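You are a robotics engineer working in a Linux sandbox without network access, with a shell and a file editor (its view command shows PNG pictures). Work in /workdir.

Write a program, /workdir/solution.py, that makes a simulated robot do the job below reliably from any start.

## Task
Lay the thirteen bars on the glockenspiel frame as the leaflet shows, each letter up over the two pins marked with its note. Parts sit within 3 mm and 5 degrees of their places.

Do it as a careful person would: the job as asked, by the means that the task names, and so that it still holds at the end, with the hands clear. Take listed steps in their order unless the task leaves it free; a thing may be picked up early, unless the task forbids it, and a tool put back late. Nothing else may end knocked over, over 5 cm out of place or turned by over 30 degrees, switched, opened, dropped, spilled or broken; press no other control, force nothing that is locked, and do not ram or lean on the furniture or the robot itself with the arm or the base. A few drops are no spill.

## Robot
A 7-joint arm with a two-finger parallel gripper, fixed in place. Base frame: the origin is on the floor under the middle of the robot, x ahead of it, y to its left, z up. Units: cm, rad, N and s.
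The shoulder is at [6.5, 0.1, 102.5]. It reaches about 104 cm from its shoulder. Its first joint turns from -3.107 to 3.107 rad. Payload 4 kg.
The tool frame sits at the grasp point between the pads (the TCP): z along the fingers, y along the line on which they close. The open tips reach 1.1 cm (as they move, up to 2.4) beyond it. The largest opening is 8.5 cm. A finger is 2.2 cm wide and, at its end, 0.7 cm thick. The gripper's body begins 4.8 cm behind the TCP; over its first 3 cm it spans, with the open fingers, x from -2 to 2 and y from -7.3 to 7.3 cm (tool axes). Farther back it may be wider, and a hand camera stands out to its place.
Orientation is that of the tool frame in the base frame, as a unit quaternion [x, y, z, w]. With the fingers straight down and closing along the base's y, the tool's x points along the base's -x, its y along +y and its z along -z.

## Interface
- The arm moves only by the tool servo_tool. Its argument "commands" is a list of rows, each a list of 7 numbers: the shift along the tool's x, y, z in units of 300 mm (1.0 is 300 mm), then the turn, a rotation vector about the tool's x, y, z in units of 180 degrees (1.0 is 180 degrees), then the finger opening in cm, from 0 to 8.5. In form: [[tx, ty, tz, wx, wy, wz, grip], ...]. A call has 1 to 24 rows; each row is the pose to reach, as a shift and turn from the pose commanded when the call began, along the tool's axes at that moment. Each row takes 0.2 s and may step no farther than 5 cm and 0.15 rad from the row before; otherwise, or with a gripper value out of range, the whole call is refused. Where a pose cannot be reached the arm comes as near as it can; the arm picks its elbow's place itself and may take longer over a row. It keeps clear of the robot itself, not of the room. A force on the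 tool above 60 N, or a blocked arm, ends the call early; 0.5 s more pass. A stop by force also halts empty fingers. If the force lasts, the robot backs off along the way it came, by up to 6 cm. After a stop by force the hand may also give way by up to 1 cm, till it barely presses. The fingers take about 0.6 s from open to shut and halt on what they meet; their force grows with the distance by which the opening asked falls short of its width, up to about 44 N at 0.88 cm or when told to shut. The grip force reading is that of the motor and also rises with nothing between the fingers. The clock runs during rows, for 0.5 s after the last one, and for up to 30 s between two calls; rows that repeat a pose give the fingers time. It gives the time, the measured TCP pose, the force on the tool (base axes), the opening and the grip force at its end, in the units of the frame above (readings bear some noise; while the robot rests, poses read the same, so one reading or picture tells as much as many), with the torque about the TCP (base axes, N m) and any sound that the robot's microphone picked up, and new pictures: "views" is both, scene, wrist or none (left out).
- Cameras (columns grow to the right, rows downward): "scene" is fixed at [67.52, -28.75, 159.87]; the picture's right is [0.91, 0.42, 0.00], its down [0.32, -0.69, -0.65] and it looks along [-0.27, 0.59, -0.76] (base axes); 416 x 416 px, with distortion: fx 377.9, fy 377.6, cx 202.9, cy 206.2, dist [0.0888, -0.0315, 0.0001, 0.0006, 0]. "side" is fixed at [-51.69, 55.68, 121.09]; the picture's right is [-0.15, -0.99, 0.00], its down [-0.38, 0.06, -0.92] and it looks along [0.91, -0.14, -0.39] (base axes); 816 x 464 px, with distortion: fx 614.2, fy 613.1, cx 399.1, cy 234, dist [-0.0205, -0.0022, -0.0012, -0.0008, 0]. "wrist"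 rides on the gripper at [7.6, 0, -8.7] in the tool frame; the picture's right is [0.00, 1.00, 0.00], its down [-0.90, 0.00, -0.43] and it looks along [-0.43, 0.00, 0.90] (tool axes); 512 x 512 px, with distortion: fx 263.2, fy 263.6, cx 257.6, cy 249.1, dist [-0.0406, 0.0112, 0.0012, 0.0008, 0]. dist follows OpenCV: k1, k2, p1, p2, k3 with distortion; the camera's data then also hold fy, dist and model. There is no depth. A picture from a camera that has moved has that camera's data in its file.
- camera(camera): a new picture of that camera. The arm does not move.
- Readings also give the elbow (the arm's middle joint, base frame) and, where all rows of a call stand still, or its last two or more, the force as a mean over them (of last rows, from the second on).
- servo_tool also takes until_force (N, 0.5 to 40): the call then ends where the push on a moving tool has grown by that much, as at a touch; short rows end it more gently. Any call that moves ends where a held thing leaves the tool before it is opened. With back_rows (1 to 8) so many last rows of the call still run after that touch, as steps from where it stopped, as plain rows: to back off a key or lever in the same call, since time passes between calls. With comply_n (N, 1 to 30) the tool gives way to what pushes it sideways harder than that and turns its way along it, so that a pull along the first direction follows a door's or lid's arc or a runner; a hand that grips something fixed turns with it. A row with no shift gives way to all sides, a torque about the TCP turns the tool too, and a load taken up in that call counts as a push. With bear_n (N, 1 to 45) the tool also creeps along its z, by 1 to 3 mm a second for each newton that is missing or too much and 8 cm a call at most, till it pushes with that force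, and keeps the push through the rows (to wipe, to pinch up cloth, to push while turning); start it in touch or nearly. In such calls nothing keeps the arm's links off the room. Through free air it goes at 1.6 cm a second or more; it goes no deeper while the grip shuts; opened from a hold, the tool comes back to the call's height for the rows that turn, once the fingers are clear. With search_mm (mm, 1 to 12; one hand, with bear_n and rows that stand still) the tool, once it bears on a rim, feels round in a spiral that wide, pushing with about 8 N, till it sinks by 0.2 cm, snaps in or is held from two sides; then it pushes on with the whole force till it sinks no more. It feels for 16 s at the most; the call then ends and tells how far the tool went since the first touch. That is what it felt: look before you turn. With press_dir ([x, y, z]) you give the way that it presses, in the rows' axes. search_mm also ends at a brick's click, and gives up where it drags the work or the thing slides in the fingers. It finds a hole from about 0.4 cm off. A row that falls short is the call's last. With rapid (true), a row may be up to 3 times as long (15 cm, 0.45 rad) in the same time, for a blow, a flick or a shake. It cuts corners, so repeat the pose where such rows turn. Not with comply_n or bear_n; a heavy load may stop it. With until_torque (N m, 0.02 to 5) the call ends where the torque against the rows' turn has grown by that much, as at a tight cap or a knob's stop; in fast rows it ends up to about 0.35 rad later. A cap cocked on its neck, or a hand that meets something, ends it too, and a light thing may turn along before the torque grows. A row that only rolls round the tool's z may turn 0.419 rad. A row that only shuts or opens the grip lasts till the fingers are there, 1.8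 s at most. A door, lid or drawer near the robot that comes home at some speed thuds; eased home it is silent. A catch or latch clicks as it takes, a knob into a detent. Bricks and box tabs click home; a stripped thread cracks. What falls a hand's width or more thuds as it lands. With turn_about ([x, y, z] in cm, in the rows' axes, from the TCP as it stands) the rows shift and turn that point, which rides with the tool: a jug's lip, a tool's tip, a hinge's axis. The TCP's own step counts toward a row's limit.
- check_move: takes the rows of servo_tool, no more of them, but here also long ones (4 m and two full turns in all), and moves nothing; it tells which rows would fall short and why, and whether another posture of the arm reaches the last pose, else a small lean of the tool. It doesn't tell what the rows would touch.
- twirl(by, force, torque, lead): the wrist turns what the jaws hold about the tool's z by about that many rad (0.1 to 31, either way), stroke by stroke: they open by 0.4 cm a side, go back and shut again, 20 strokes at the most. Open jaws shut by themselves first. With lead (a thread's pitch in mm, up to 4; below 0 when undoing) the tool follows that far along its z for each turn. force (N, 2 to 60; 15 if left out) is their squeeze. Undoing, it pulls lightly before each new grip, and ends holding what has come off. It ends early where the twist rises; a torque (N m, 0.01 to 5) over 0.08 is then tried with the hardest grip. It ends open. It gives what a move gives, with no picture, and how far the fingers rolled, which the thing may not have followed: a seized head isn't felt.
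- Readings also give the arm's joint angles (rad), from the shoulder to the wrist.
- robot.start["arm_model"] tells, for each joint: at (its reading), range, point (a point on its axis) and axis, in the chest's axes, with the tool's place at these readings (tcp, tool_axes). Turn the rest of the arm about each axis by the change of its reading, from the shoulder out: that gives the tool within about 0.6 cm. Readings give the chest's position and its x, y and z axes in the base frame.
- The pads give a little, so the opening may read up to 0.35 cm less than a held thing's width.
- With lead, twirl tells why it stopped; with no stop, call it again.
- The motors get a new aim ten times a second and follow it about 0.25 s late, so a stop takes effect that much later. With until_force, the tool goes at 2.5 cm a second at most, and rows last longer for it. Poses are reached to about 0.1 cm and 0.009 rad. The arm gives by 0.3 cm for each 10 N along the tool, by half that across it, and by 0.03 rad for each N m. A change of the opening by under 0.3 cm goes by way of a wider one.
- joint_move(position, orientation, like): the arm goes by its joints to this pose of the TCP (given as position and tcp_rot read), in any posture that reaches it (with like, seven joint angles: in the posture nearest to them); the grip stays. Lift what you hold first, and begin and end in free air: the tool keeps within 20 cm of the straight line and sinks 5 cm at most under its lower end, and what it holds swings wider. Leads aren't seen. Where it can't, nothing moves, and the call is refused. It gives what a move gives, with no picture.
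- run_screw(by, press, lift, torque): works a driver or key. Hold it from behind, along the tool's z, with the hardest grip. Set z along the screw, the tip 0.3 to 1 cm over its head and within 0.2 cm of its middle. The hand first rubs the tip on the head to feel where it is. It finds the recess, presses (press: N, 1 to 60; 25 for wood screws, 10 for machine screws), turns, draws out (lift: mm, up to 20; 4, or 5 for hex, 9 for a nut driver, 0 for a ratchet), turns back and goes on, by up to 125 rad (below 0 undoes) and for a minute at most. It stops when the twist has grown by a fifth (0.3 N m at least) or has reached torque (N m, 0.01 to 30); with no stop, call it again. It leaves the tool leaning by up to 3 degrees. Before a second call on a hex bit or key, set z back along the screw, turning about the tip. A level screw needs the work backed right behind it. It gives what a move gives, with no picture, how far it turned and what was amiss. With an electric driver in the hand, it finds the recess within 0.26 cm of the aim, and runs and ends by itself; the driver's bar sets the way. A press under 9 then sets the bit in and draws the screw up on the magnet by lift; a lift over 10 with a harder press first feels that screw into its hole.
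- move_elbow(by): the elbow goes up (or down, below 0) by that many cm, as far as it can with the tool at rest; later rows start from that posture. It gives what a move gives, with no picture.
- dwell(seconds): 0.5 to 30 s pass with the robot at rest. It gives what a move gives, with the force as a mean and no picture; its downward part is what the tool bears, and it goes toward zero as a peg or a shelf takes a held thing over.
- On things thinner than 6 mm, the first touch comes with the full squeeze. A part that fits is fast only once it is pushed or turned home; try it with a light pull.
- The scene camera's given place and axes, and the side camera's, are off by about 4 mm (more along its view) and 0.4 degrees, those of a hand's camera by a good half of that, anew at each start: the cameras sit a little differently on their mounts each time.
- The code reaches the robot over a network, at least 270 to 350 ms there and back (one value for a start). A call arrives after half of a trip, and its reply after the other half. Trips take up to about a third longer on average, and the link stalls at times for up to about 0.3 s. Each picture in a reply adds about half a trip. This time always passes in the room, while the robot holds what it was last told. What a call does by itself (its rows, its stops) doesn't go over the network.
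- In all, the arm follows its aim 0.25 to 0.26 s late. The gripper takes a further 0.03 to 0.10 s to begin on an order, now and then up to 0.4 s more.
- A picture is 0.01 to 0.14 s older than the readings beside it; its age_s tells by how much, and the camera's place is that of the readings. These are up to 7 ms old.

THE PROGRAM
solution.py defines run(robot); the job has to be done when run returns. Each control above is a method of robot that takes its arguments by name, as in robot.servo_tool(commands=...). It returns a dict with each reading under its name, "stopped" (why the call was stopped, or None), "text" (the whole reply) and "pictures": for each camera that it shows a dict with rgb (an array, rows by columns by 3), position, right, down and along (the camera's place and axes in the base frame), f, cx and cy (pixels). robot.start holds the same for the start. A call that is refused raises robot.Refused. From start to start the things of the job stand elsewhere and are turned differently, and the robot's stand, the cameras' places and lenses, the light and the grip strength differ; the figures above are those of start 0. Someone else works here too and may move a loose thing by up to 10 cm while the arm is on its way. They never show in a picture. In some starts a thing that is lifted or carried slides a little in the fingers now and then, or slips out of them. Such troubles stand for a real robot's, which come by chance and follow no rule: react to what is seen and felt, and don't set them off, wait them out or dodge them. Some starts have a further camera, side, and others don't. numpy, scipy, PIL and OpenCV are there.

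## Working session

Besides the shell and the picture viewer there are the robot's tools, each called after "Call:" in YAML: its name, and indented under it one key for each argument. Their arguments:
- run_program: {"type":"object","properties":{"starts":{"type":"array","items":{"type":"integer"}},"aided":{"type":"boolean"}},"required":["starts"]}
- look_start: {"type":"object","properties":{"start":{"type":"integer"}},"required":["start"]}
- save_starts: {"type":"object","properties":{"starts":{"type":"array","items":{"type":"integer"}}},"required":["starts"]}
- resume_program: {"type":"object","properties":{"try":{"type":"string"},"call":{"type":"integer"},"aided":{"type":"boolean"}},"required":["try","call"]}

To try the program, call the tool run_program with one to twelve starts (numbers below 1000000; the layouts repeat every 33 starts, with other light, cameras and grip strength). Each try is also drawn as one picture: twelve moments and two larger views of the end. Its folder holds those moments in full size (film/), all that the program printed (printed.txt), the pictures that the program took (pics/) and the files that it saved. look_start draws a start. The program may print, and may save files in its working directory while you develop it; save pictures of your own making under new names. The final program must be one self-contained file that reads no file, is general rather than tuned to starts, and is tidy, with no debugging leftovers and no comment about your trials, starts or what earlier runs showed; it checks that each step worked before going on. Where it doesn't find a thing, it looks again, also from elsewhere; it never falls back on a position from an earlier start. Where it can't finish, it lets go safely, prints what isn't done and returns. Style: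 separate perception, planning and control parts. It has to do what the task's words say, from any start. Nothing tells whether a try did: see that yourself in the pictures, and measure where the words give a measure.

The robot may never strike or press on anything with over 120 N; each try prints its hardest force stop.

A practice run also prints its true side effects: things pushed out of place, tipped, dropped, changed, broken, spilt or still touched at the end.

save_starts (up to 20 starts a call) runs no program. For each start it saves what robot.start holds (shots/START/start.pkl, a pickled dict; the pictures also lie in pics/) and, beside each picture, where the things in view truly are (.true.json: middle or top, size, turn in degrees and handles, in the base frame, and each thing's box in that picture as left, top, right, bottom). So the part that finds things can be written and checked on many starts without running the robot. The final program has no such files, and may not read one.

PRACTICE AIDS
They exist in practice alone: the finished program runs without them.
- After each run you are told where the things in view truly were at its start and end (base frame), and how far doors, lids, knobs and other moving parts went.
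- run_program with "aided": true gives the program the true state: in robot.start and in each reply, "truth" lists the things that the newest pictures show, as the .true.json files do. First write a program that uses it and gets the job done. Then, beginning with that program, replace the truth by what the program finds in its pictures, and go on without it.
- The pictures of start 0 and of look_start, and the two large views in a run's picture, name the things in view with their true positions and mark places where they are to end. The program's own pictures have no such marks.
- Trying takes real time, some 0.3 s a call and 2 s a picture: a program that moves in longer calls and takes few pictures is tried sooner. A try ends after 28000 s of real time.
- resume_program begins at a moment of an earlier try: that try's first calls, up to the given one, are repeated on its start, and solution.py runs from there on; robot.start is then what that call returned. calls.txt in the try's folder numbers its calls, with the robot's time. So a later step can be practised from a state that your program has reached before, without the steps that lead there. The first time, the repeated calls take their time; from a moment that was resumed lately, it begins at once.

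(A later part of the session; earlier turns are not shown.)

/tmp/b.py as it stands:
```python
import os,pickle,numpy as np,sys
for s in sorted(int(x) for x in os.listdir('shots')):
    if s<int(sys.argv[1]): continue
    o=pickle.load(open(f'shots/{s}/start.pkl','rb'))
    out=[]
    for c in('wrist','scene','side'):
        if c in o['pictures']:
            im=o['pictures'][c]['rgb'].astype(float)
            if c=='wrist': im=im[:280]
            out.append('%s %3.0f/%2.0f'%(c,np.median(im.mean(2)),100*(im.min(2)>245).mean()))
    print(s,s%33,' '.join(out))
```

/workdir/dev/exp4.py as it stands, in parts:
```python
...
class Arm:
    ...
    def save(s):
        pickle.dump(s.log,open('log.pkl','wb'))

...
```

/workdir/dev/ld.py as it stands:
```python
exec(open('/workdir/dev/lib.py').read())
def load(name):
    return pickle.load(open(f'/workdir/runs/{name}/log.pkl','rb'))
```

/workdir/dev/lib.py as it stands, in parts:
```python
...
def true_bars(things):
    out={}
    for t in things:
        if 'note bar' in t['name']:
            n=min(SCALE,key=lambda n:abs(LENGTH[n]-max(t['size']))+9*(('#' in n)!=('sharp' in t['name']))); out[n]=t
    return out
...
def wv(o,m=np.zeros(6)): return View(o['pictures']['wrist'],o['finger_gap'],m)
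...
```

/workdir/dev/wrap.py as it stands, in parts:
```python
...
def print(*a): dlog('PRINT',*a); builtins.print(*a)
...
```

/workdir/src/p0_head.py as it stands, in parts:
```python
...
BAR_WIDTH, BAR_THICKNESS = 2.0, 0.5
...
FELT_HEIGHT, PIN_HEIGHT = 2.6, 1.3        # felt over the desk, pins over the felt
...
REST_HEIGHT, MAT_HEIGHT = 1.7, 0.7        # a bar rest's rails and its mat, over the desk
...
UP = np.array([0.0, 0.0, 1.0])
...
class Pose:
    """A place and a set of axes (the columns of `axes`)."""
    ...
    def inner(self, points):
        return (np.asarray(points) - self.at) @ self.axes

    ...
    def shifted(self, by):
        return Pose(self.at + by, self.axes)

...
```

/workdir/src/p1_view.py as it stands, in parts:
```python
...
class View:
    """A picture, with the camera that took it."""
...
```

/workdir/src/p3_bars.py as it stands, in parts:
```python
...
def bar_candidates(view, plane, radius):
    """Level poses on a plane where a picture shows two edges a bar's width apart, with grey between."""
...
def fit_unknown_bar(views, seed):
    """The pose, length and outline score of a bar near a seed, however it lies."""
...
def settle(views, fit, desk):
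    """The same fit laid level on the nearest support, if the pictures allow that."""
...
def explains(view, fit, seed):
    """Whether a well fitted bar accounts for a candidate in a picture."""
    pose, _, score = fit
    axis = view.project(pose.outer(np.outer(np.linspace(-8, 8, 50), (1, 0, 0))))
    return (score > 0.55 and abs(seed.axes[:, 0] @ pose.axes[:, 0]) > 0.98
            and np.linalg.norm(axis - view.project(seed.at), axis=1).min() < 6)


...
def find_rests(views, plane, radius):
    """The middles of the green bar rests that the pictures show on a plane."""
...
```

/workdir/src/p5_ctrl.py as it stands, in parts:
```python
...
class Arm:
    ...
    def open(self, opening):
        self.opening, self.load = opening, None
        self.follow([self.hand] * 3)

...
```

View /workdir/dev/a.png

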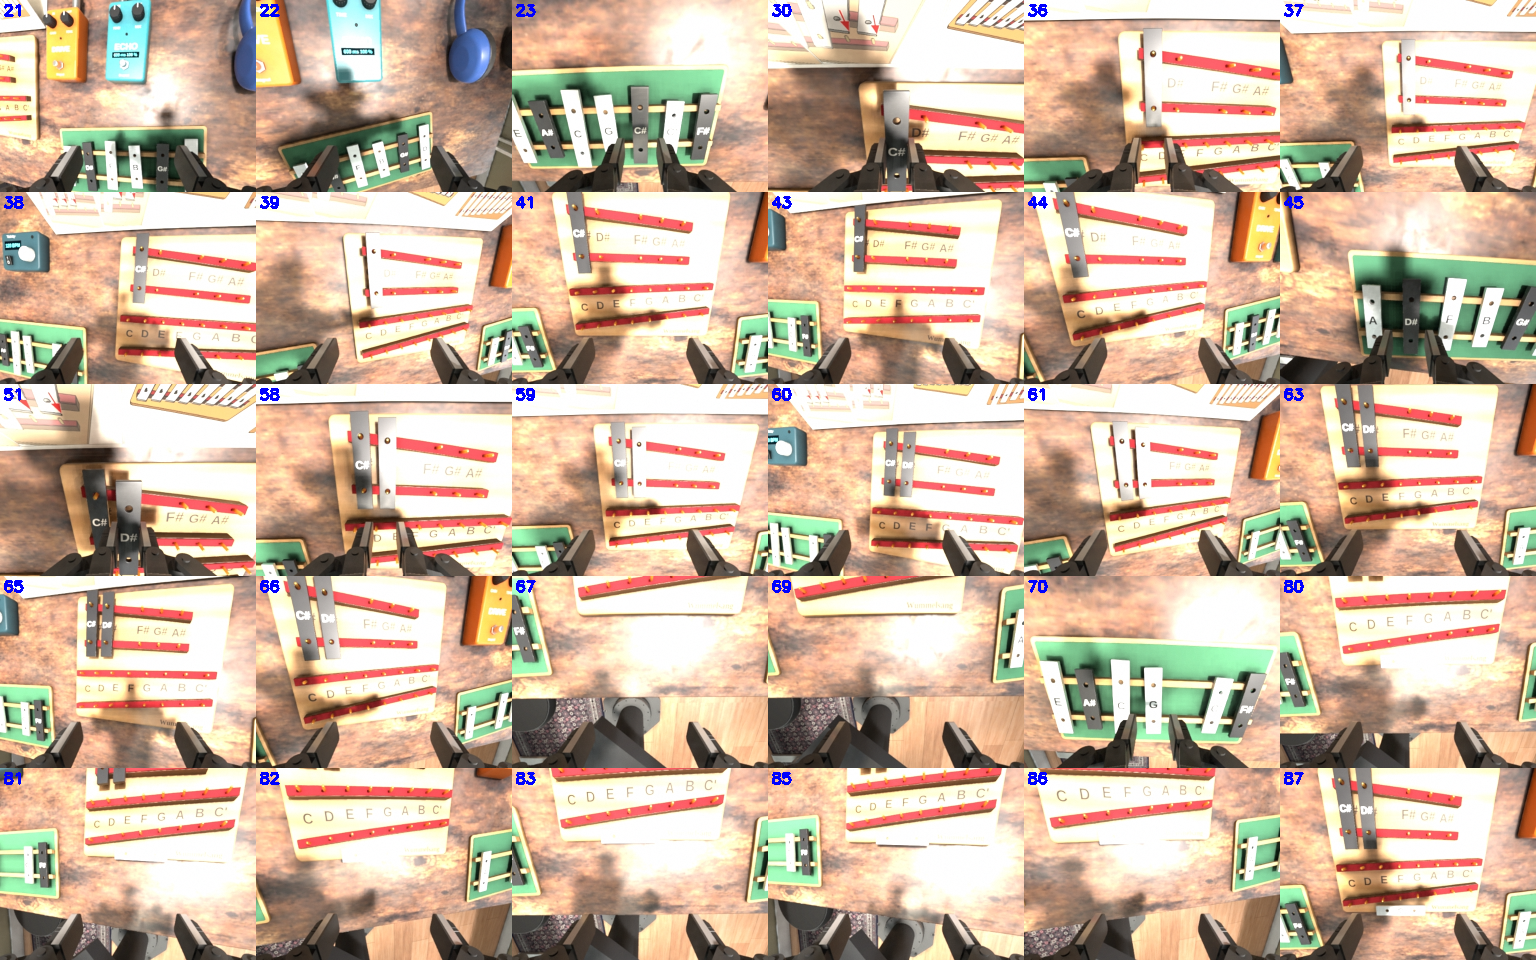

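Call:
save_starts:
  starts: [73,74,75,76,77,78,79,80,81,82,83,84,85,86,87,88,99,100,101,102]

```text
shots/73: start.pkl, pics/000_scene.true.json, pics/000_wrist.true.json, pics/000_side.true.json
shots/74: start.pkl, pics/000_scene.true.json, pics/000_wrist.true.json, pics/000_side.true.json
shots/75: start.pkl, pics/000_scene.true.json, pics/000_wrist.true.json, pics/000_side.true.json
shots/76: start.pkl, pics/000_scene.true.json, pics/000_wrist.true.json, pics/000_side.true.json
shots/77: start.pkl, pics/000_scene.true.json, pics/000_wrist.true.json, pics/000_side.true.json
shots/78: start.pkl, pics/000_scene.true.json, pics/000_wrist.true.json, pics/000_side.true.json
shots/79: start.pkl, pics/000_scene.true.json, pics/000_wrist.true.json, pics/000_side.true.json
shots/80: start.pkl, pics/000_scene.true.json, pics/000_wrist.true.json, pics/000_side.true.json
shots/81: start.pkl, pics/000_scene.true.json, pics/000_wrist.true.json, pics/000_side.true.json
shots/82: start.pkl, pics/000_scene.true.json, pics/000_wrist.true.json, pics/000_side.true.json
shots/83: start.pkl, pics/000_scene.true.json, pics/000_wrist.true.json, pics/000_side.true.json
shots/84: start.pkl, pics/000_scene.true.json, pics/000_wrist.true.json, pics/000_side.true.json
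shots/85: start.pkl, pics/000_scene.true.json, pics/000_wrist.true.json, pics/000_side.true.json
shots/86: start.pkl, pics/000_scene.true.json, pics/000_wrist.true.json, pics/000_side.true.json
shots/87: start.pkl, pics/000_scene.true.json, pics/000_wrist.true.json, pics/000_side.true.json
shots/88: start.pkl, pics/000_scene.true.json, pics/000_wrist.true.json, pics/000_side.true.json
shots/99: start.pkl, pics/000_scene.true.json, pics/000_wrist.true.json, pics/000_side.true.json
shots/100: start.pkl, pics/000_scene.true.json, pics/000_wrist.true.json, pics/000_side.true.json
shots/101: start.pkl, pics/000_scene.true.json, pics/000_wrist.true.json, pics/000_side.true.json
shots/102: start.pkl, pics/000_scene.true.json, pics/000_wrist.true.json, pics/000_side.true.json
```

```bash
cd /workdir; python /tmp/b.py 73; grep -v "^#.*fit_frame" runs/015_start36/log.txt | grep -n -B14 -A12 "did not close" | cut -c1-220 | head -60
```

```text
73 7 wrist  66/ 0 scene  62/ 0 side  53/ 0
74 8 wrist  88/ 0 scene  85/ 0 side  58/ 0
75 9 wrist  70/ 0 scene  63/ 0 side  66/ 0
76 10 wrist  81/ 0 scene  70/ 0 side  56/ 0
77 11 wrist  99/ 0 scene  67/ 0 side  62/ 1
78 12 wrist  98/ 1 scene  82/ 0 side  80/ 0
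79 13 wrist  76/ 0 scene  66/ 0 side  45/ 0
80 14 wrist  97/ 0 scene  75/ 1 side  62/ 0
81 15 wrist  96/ 0 scene  98/ 1 side  58/ 0
82 16 wrist  77/ 0 scene  65/ 0 side  67/ 1
83 17 wrist  92/ 0 scene  72/ 3 side  67/ 0
84 18 wrist  90/ 0 scene  77/ 1 side  62/ 0
85 19 wrist  79/ 0 scene  53/ 0 side  46/ 0
86 20 wrist  92/ 0 scene  80/ 1 side  67/ 0
87 21 wrist 122/ 0 scene  89/ 0 side  78/ 0
88 22 wrist  81/ 0 scene  67/ 0 side  68/ 0
99 0 wrist  75/ 0 scene  84/ 0 side  63/ 0
100 1 wrist  80/ 0 scene  68/ 0 side  61/ 0
101 2 wrist  76/ 0 scene  75/ 0 side  68/ 0
102 3 wrist 103/ 0 scene 106/ 2 side  70/ 0
61-#68 feel -> 0.04 t=237
62-#70 place A# -> None t=240
63-#71 follow_bar A# -> A# [56.66 48.43 78.91] h44 up1.00 o0.58 l0.90 | err [ 0.06 -0.07  0.11] -1 tilt 0 t=242
64-#74 find_bars -> [] t=249
65-#77 find_bars -> 
66-        G# [54.72 50.81 78.81] h45 up1.00 o0.65 l0.90 | err [ 0.12 -0.09  0.01] -0 tilt 0
67-        A# [56.71 48.43 78.81] h45 up1.00 o0.65 l0.90 | err [ 0.11 -0.07  0.01] -0 tilt 0
68-        F# [52.97 53.17 78.81] h45 up1.00 o0.61 l0.84 | err [ 0.17 -0.03  0.01] 0 tilt 0
69-        C# [47.28 59.79 78.81] h45 up1.00 o0.58 l0.92 | err [ 0.18 -0.01  0.01] 0 tilt 0
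70-        C [53.36 61.45 79.45] h44 up-0.99 o0.56 l0.30 | err [37.16 -4.25  1.55] 2 tilt 0 t=283
71-#77 plan_grasp C -> G(P[54.17 62.32 78.89] [  43.1  -14.9 -174.5] op3.2 sp0.86 False) t=283
72-#79 find_bare_desk -> [39.78 42.24 75.96] 0.98 t=305
73-#79 bare_place -> P[39.78 42.24 75.96] [-45.   0.   0.] t=305
74-#82 feel -> 0.00 t=313
75:#83 pick FAILED the fingers did not close on a bar
76:PRINT C: the fingers did not close on a bar
77-#88 find_bars -> 
78-        G# [54.7  50.72 78.81] h45 up1.00 o0.69 l0.88 | err [ 0.1  -0.18  0.01] 0 tilt 0
79-        F# [52.95 53.1  78.81] h45 up1.00 o0.68 l0.84 | err [ 0.15 -0.1   0.01] 0 tilt 0
80-        A# [56.68 48.35 78.81] h45 up1.00 o0.66 l0.92 | err [ 0.08 -0.15  0.01] -0 tilt 0
81-        D# [49.15 57.34 78.81] h45 up1.00 o0.57 l0.88 | err [ 0.15 -0.06  0.01] -1 tilt 0
82-        C# [47.24 59.75 78.81] h45 up1.00 o0.51 l0.91 | err [ 0.14 -0.05  0.01] -0 tilt 0 t=324
83-#91 find_bars -> 
84-        A# [56.71 48.41 78.81] h45 up1.00 o0.66 l0.90 | err [ 0.11 -0.09  0.01] -0 tilt 0
85-        G# [54.71 50.79 78.81] h45 up1.00 o0.66 l0.92 | err [ 0.11 -0.11  0.01] 0 tilt 0
86-        F# [52.96 53.13 78.81] h45 up1.00 o0.60 l0.84 | err [ 0.16 -0.07  0.01] 0 tilt 0
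87-        C# [47.29 59.75 78.81] h45 up1.00 o0.59 l0.93 | err [ 0.19 -0.05  0.01] -0 tilt 0
88-        D# [49.18 57.35 78.81] h45 up1.00 o0.54 l0.89 | err [ 0.18 -0.05  0.01] -1 tilt 0 t=346
```

```bash
cd /workdir; head -32 runs/015_start36/log.txt | cut -c1-180; sed -n 88,112p runs/015_start36/log.txt | cut -c1-180; for s in 33 35; do echo == $s; grep -n "find_bars\|None t\|PRINT" runs/015_start$s/log.txt | grep -v " place " | cut -c1-150; done
```

```text
#0 search_frame -> P[49.42 49.67 78.6 ] [-45.   0.   0.] 0.85 t=0
#0 search_frame -> P[49.42 49.34 78.6 ] [-45.   0.   0.] 0.58 t=0
#0 search_frame -> P[48.42 49.67 78.6 ] [-45.   0.   0.] 0.74 t=0
#1 search_frame -> P[49.42 49.67 78.6 ] [-45.   0.   0.] 0.78 t=13
#1 fit_frame -> P[49.52 49.6  78.6 ] [-44.8   0.    0. ] [] 0.94 t=13
#5 fit_frame -> P[49.64 49.46 78.56] [-45.3   0.    0. ] [0.09 0.08 0.14 0.   0.   0.01] 0.93 t=26
#8 find_bars -> 
        B [67.55 16.43 77.91] h46 up1.00 o0.77 l0.93 | err [ 0.05 -0.17  0.01] -1 tilt 0
        F [64.26 19.84 77.91] h43 up1.00 o0.76 l0.90 | err [ 0.06 -0.06  0.01] -1 tilt 0
        D [74.12  9.61 77.91] h45 up1.00 o0.75 l0.93 | err [ 0.12 -0.19  0.01] -0 tilt 0
        A [57.26 26.2  77.91] h43 up1.00 o0.73 l0.92 | err [ 0.06 -0.    0.01] -1 tilt 0
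        G# [70.86 13.04 77.91] h41 up1.00 o0.54 l0.91 | err [ 0.16 -0.16  0.01] -1 tilt 0
        D# [60.54 22.82 77.91] h47 up1.00 o0.52 l0.89 | err [ 0.04 -0.08  0.01] -0 tilt 0 t=34
#11 find_bars -> 
        C' [24.48 56.88 77.91] h41 up1.00 o0.78 l0.91 | err [ 0.08 -0.22  0.01] -1 tilt 0
        G [19.11 62.97 77.91] h46 up1.00 o0.77 l0.87 | err [ 0.11 -0.13  0.01] -0 tilt 0
        E [10.75 71.77 77.91] h41 up1.00 o0.66 l0.90 | err [ 0.05 -0.03  0.01] -1 tilt 0
        C# [21.91 60.04 77.91] h43 up1.00 o0.62 l0.91 | err [ 0.11 -0.16  0.01] -0 tilt 0
        F# [27.29 53.91 77.91] h44 up1.00 o0.62 l0.83 | err [ 0.09 -0.19  0.01] -1 tilt 0
        A# [13.57 68.88 77.91] h44 up1.00 o0.45 l0.85 | err [ 0.07 -0.02  0.01] -1 tilt 0 t=65
#14 find_bars -> 
        F [64.16 19.82 77.91] h43 up1.00 o0.74 l0.84 | err [-0.04 -0.08  0.01] -1 tilt 0
        B [67.44 16.41 77.91] h46 up1.00 o0.74 l0.87 | err [-0.06 -0.19  0.01] -1 tilt 0
        D# [60.37 22.76 77.91] h46 up1.00 o0.53 l0.81 | err [-0.13 -0.14  0.01] -1 tilt 0
        G# [70.67 12.92 77.91] h41 up1.00 o0.52 l0.84 | err [-0.03 -0.28  0.01] -1 tilt 0 t=91
#14 plan_grasp C# -> G(P[21.91 60.04 77.02] [ 42.8  -6.  180. ] op3.2 sp0.94 True) t=91
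#15 follow_bar C# -> C# [21.85 60.03 77.91] h43 up1.00 o0.52 l0.89 | err [ 0.05 -0.17  0.01] -0 tilt 0 t=121
#17 feel -> -0.01 t=126
#19 pick C# -> P[ 0.09 -0.   -0.87] [  0.1  -6.1 179.5] t=129
#20 follow_bar C# -> C# [47.55 59.44 81.34] h44 up1.00 o0.59 l0.86 | err [ 0.05 -0.06 -0.06] 0 tilt 0 t=133
#20 fit_frame -> P[49.55 49.44 78.56] [-45.4   0.    0. ] [] 0.81 t=133
#22 feel -> -0.15 t=136
PRINT C: the fingers did not close on a bar
#88 find_bars -> 
        G# [54.7  50.72 78.81] h45 up1.00 o0.69 l0.88 | err [ 0.1  -0.18  0.01] 0 tilt 0
        F# [52.95 53.1  78.81] h45 up1.00 o0.68 l0.84 | err [ 0.15 -0.1   0.01] 0 tilt 0
        A# [56.68 48.35 78.81] h45 up1.00 o0.66 l0.92 | err [ 0.08 -0.15  0.01] -0 tilt 0
        D# [49.15 57.34 78.81] h45 up1.00 o0.57 l0.88 | err [ 0.15 -0.06  0.01] -1 tilt 0
        C# [47.24 59.75 78.81] h45 up1.00 o0.51 l0.91 | err [ 0.14 -0.05  0.01] -0 tilt 0 t=324
#91 find_bars -> 
        A# [56.71 48.41 78.81] h45 up1.00 o0.66 l0.90 | err [ 0.11 -0.09  0.01] -0 tilt 0
        G# [54.71 50.79 78.81] h45 up1.00 o0.66 l0.92 | err [ 0.11 -0.11  0.01] 0 tilt 0
        F# [52.96 53.13 78.81] h45 up1.00 o0.60 l0.84 | err [ 0.16 -0.07  0.01] 0 tilt 0
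        C# [47.29 59.75 78.81] h45 up1.00 o0.59 l0.93 | err [ 0.19 -0.05  0.01] -0 tilt 0
        D# [49.18 57.35 78.81] h45 up1.00 o0.54 l0.89 | err [ 0.18 -0.05  0.01] -1 tilt 0 t=346
#94 find_bars -> 
        C' [24.41 56.92 77.91] h41 up1.00 o0.78 l0.88 | err [ 0.01 -0.08  0.01] -1 tilt 0
        G [19.03 63.07 77.91] h46 up1.00 o0.75 l0.80 | err [ 0.03 -0.03  0.01] 0 tilt 0
        C [16.1  65.66 77.91] h41 up1.00 o0.75 l0.87 | err [-0.1  -0.04  0.01] -1 tilt 0
        C# [47.3  59.6  78.81] h45 up1.00 o0.63 l0.93 | err [ 0.2  -0.2   0.01] 0 tilt 0
        D# [49.19 57.19 78.81] h45 up1.00 o0.61 l0.88 | err [ 0.19 -0.21  0.01] -1 tilt 0 t=370
#94 plan_grasp C -> G(P[16.1  65.66 76.91] [ 41.4   0.  180. ] op3.2 sp1.00 True) t=370
#95 follow_bar C -> C [16.18 65.55 77.91] h42 up1.00 o0.77 l0.84 | err [-0.02 -0.15  0.01] -0 tilt 0 t=395
   #97 advance/pick/feel STOP stopped in row 8: the force on the tool changed by as much a [16.21 65.59 79.94] [0.0, 0.1, 0.0] 3.18
#97 feel -> 0.63 t=399
#99 pick C -> P[-0.06  0.01 -0.39] [  0.2  -0.4 179.9] t=402
#100 follow_bar C -> C [38.25 52.46 81.3 ] h45 up1.00 o0.72 l0.87 | err [-0.05 -0.14  0.  ] -0 tilt 0 t=405
== 33
7:#8 find_bars -> 
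15:#11 find_bars -> 
167:#169 find_bars -> 
196:#174 find_bars -> 
225:PRINT All thirteen bars lie on their pins.
== 35
7:#9 find_bars -> 
14:#12 find_bars -> 
177:PRINT All thirteen bars lie on their pins.
```

```bash
cd /workdir; cat > /tmp/a.py <<'E'
exec(open('/workdir/dev/ld.py').read())
L=load('015_start36')
m=L[11]['mount']; fr=Pose(*L[11]['frame'])
views=[wv(L[i],m) for i in (9,10,11) if L[i].get('pictures')]
print(len(views))
tb=true_bars(L[11]['truth']); desk=fr.at[2]-FELT_HEIGHT
c=np.mean([tb[n]['centre'] for n in ("C'","G","E","C#","F#","A#","C")],0)
plane=Pose(np.r_[c[:2],desk+REST_HEIGHT+BAR_THICKNESS],fr.axes)
print(tb['C']['centre'])
fits=[]
for seed in bar_candidates(views[0],plane,15):
    ex=[k for k,fit in enumerate(fits) if explains(views[0],fit,seed)]
    if ex: print(seed.at,'explained',ex); continue
    f=settle(views,fit_unknown_bar(views,seed),desk); fits.append(f)
    print(seed.at,np.degrees(seed.heading).round(),'->',f[0].at,f[0].axes[2,2].round(2),round(f[1],2),round(f[2],2))
save('a.png',np.hstack([v.rgb[:320] for v in views]).astype(np.uint8))
E
python /tmp/a.py; grep -n "follow_bar.*None" runs/015_start33/log.txt; sed -n 150,170p runs/015_start33/log.txt | cut -c1-150
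```

```text
3
[16.0, 65.8, 77.9]
[15.062 64.785 78.156] 40.0 -> [16.106 65.698 77.906] 1.0 11.26 0.75
[18.823 62.647 78.156] 45.0 -> [19.109 62.974 77.906] 1.0 9.21 0.77
[24.336 56.847 78.156] 40.0 -> [24.484 56.88  77.906] 1.0 7.98 0.78
[ 9.55  70.821 78.156] 40.0 -> [10.746 71.765 77.906] 1.0 10.03 0.66
[18.493 67.716 78.156] explained [0]
[20.929 59.102 78.156] 40.0 -> [21.909 60.037 77.906] 1.0 10.84 0.62
[25.613 52.481 78.156] 45.0 -> [27.286 53.913 77.906] 1.0 9.38 0.62
[12.981 73.752 78.156] explained [3]
[28.926 55.53  78.156] explained [5]
[13.667 69.035 78.156] 45.0 -> [13.571 68.882 77.906] 1.0 8.42 0.45
[24.361 62.268 78.156] explained [4]
[21.903 65.933 78.156] explained [1]
[11.631 61.855 78.156] explained [0]
[15.627 59.48  78.156] explained [1]
[27.767 59.778 78.156] explained [2]
[20.788 54.035 78.156] explained [2]
[23.661 63.921 78.156] -40.0 -> [21.788 65.404 77.906] 1.0 10.23 0.34
[26.34  56.956 78.156] -45.0 -> [25.845 57.681 76.906] 1.0 10.71 0.37
[ 6.118 67.655 78.156] explained [3]
[19.01  51.804 78.156] -45.0 -> [18.314 51.583 76.906] 1.0 8.5 0.21
#164 fit_frame -> P[49.16 42.8  78.54] [-45.4   0.    0. ] [] 0.89 t=400
#164 follow_bar C' -> C' [53.36 32.57 78.79] h45 up1.00 o0.70 l0.92 | err [-0.04 -0.03 -0.01] 1 tilt 0 t=400
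#165 fit_frame -> P[49.25 42.8  78.54] [-45.4   0.    0. ] [] 0.81 t=403
#165 follow_bar C -> C [38.03 45.86 78.85] h45 up1.00 o0.69 l0.90 | err [ 0.03 -0.04  0.05] 0 tilt 0 t=403
#165 follow_bar C# -> C# [46.96 52.78 79.2 ] h45 up1.00 o0.49 l0.88 | err [-0.14 -0.12  0.4 ] 1 tilt 0 t=403
#165 follow_bar D -> D [40.23 44.18 78.84] h45 up1.00 o0.78 l0.91 | err [ 0.03 -0.02  0.04] -0 tilt 0 t=403
#165 follow_bar D# -> D# [48.84 50.4  79.01] h45 up1.00 o0.52 l0.85 | err [-0.06 -0.1   0.21] -0 tilt 0 t=403
#165 follow_bar E -> E [42.41 42.26 78.81] h45 up1.00 o0.75 l0.88 | err [ 0.01 -0.04  0.01] -0 tilt 0 t=403
#165 follow_bar F -> F [44.55 40.32 78.79] h45 up1.00 o0.75 l0.87 | err [ 0.05  0.02 -0.01] -0 tilt 0 t=403
#166 fit_frame -> P[49.2  42.84 78.54] [-45.4   0.    0. ] [] 0.88 t=407
#166 follow_bar F# -> F# [52.56 46.17 78.74] h45 up1.00 o0.54 l0.80 | err [-0.04  0.07 -0.06] -0 tilt 0 t=407
#166 follow_bar G -> G [46.79 38.33 78.85] h45 up1.00 o0.71 l0.86 | err [-0.01  0.03  0.05] 1 tilt 0 t=407
#166 follow_bar G# -> G# [54.3  43.84 79.14] h45 up1.00 o0.54 l0.78 | err [-0.1  -0.16  0.34] 1 tilt 0 t=407
#166 follow_bar A -> A [48.94 36.61 78.8 ] h45 up1.00 o0.77 l0.89 | err [ 0.04  0.01 -0.  ] -0 tilt 0 t=407
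#166 follow_bar A# -> A# [56.24 41.51 79.09] h44 up1.00 o0.59 l0.84 | err [-0.06 -0.09  0.29] 0 tilt 0 t=407
#166 follow_bar B -> B [51.15 34.69 78.81] h45 up1.00 o0.73 l0.91 | err [ 0.05 -0.01  0.01] 1 tilt 0 t=407
#166 follow_bar C' -> C' [53.42 32.58 78.78] h45 up1.00 o0.73 l0.90 | err [ 0.02 -0.02 -0.02] 1 tilt 0 t=407
#169 find_bars -> 
        A [49.03 36.5  78.79] h44 up1.00 o0.80 l0.91 | err [ 0.13 -0.1  -0.01] -1 tilt 0
        D [40.21 44.16 78.79] h45 up1.00 o0.77 l0.93 | err [ 0.01 -0.04 -0.01] -0 tilt 0
        G [46.84 38.27 78.79] h44 up1.00 o0.76 l0.85 | err [ 0.04 -0.03 -0.01] 0 tilt 0
```

View /workdir/dev/a.png

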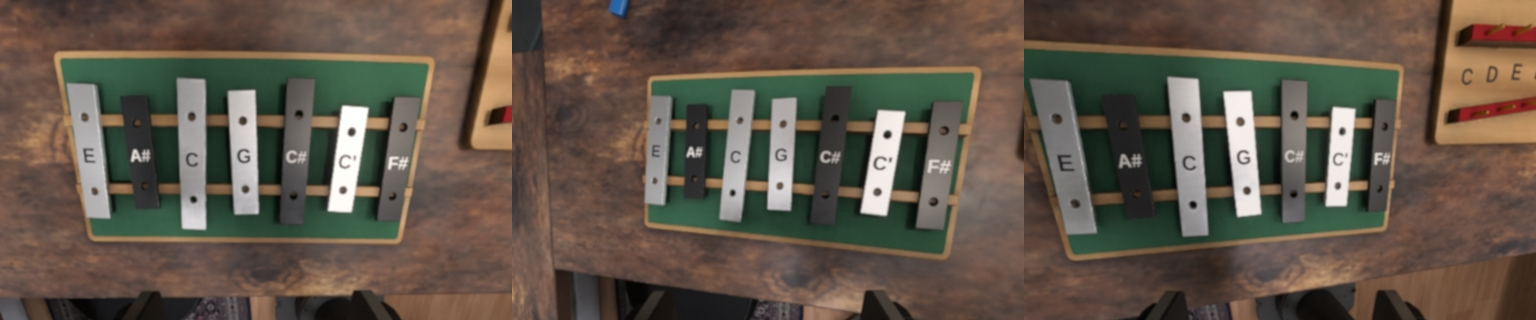

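```bash
cd /workdir; cat > /tmp/a.py <<'E'
exec(open('/workdir/dev/ld.py').read())
L=load('015_start36')
m=L[11]['mount']; fr=Pose(*L[11]['frame'])
views=[wv(L[i],m) for i in (9,10,11) if L[i].get('pictures')]
tb=true_bars(L[11]['truth']); desk=fr.at[2]-FELT_HEIGHT
sv=[View(p, L[0]['finger_gap'] if c=='wrist' else None) for c,p in L[0]['pictures'].items()]
rests=find_rests(sv,fr.shifted((MAT_HEIGHT-FELT_HEIGHT)*UP),55); print(rests,[fr.inner(r) for r in rests])
plane=Pose(np.r_[rests[1][:2],desk+REST_HEIGHT+BAR_THICKNESS],fr.axes)
print(tb['C']['centre'])
fits=[]
for seed in bar_candidates(views[0],plane,15):
    ex=[k for k,fit in enumerate(fits) if explains(views[0],fit,seed)]
    if ex: print(seed.at,'explained',ex); continue
    f=settle(views,fit_unknown_bar(views,seed),desk); fits.append(f)
    print(seed.at,np.degrees(seed.heading).round(),'->',f[0].at,f[0].axes[2,2].round(2),round(f[1],2),round(f[2],2))
E
python /tmp/a.py
```

```text
[array([66.354, 18.984, 76.656]), array([19.083, 61.863, 76.656]), array([90.108, 77.247, 76.656]), array([76.088, 28.064, 76.656])] [array([33.41 , -9.576, -1.9  ]), array([-30.321, -12.972,  -1.9  ]), array([ 8.745, 48.307, -1.9  ]), array([33.812,  3.729, -1.9  ])]
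[16.0, 65.8, 77.9]
[14.735 64.594 78.156] 40.0 -> [15.057 64.782 77.906] 1.0 8.44 0.55
[24.482 56.889 78.156] 40.0 -> [24.484 56.881 77.906] 1.0 7.98 0.78
[19.325 63.276 78.156] 45.0 -> [19.108 62.972 77.906] 1.0 9.21 0.77
[18.166 67.524 78.156] explained [0]
[ 9.815 70.98  78.156] 40.0 -> [10.747 71.767 77.906] 1.0 10.03 0.66
[22.85  60.903 78.156] 45.0 -> [21.909 60.039 77.906] 1.0 10.85 0.62
[25.995 52.757 78.156] 45.0 -> [27.289 53.913 77.906] 1.0 9.37 0.62
[13.694 68.959 78.156] 45.0 -> [13.572 68.88  77.906] 1.0 8.41 0.45
[29.309 55.806 78.156] explained [5]
[13.246 73.911 78.156] explained [3]
[19.536 57.854 78.156] explained [4]
[16.246 59.991 78.156] explained [2]
[11.304 61.663 78.156] explained [0]
[22.522 66.444 78.156] explained [2]
[21.051 53.958 78.156] explained [1]
[27.913 59.82  78.156] explained [1]
[ 6.383 68.049 78.156] explained [3]
[20.756 66.805 78.156] 125.0 -> [21.121 66.218 77.906] 1.0 8.06 0.34
[26.369 57.116 78.156] -45.0 -> [25.502 57.86  77.906] 1.0 10.1 0.39
[12.322 52.348 78.156] 70.0 -> [12.943 54.322 77.906] 1.0 8.37 0.21
```

```bash
cd /workdir; cat dev/t16.py dev/drop.py; ls runs/*/log.pkl | wc -l; ls runs | tr '\n' ' '
```

```text
exec(open('/workdir/dev/ld.py').read())
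def handp(o): t=tool(o); return t.shifted(2.4*t.axes[:,2])
for name in sys.argv[1:]:
    R=load(name); mount=R[20]['mount']; last={}; rows=[]; shut=None
    for i,o in enumerate(R):
        if 'shut_on' in o['tag']: shut=handp(o); before=dict(last); first=True
        if o.get('pictures'):
            tb=true_bars(o.get('truth') or []); last.update(tb)
            if 'place/look' in o['tag'] and 'bare' not in o['tag']:
                h=handp(o); n=min(tb,key=lambda n:np.linalg.norm(tb[n]['centre']-h.at))
                prior=shut.inverse()@tpose(before[n]); prior=Pose(prior.at*[1,0,1],prior.axes); tr=h.inverse()@tpose(tb[n])
                if not first: continue
                first=False
                v=wv(o,mount); P=h@prior
                p1,_,s1=fit_bar([v],P,LENGTH[n],(0.2,0.08,0.2,0.005,0.04,0.008),rounds=18)
                p2,_,s2=fit_bar([v],P,LENGTH[n],(0.2,0.08,0,0,0,0.008),rounds=12)
                T=tpose(tb[n])
                rows.append([SCALE.index(n),*(tr.at-prior.at)[[0,2]],tb[n]['tilt'],*T.inner(p1.at),np.degrees(np.arcsin(p1.axes[2,0])),*T.inner(p2.at),s1-s2])
    print(name,'note slide_x slide_z tilt | free err xyz pitch | fixed err xyz | gain'); np.set_printoptions(precision=2); print(np.array(rows))

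_RNG=[]; _DROPS=[0]; DROP_P=0.3; DROP_MAX=3
def inject(r,k,kw):
    if not _RNG or len(_REC)<2: _RNG[:]=[np.random.default_rng(int(r.start['pictures']['scene']['rgb'].sum())+SEED)]; _DROPS[0]=0
    g=_RNG[0]; names=[x.name for x in traceback.extract_stack()]
    if k=='servo_tool' and _JOB and _JOB[0].arm.load and 'place' in names and 'look_from' in names and len(kw['commands'])>5 and _DROPS[0]<DROP_MAX and g.random()<DROP_P:
        _DROPS[0]+=1; rows=[list(x) for x in kw['commands']]; n=int(g.integers(0,len(rows)-1)); rows=rows[:n+3]
        for x in rows[n:]: x[6]=3.0
        rows+=[rows[-1][:6]+[1.0]]*3
        dlog('INJECT drop at row',n,'of',len(kw['commands']))
        return r.servo_tool(commands=rows[-24:] if len(rows)<=24 else rows[:24],views='wrist')
    return getattr(r,k)(**kw)
SEED=0
45
002_start5 004_start5 005_start5 006_start0 006_start1 006_start2 006_start3 007_start10 007_start3 007_start4 007_start6 007_start7 007_start8 008_start0 008_start10 008_start11 008_start6 008_start9 009_start5 010_start5 011_start5 012_start10 012_start5 012_start6 012_start7 013_start12 013_start13 013_start14 013_start15 013_start16 013_start17 014_start18 014_start19 014_start20 014_start21 015_start22 015_start33 015_start34 015_start35 015_start36 015_start37 015_start38 015_start39 015_start40 015_start41 015_start42 015_start43 
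```

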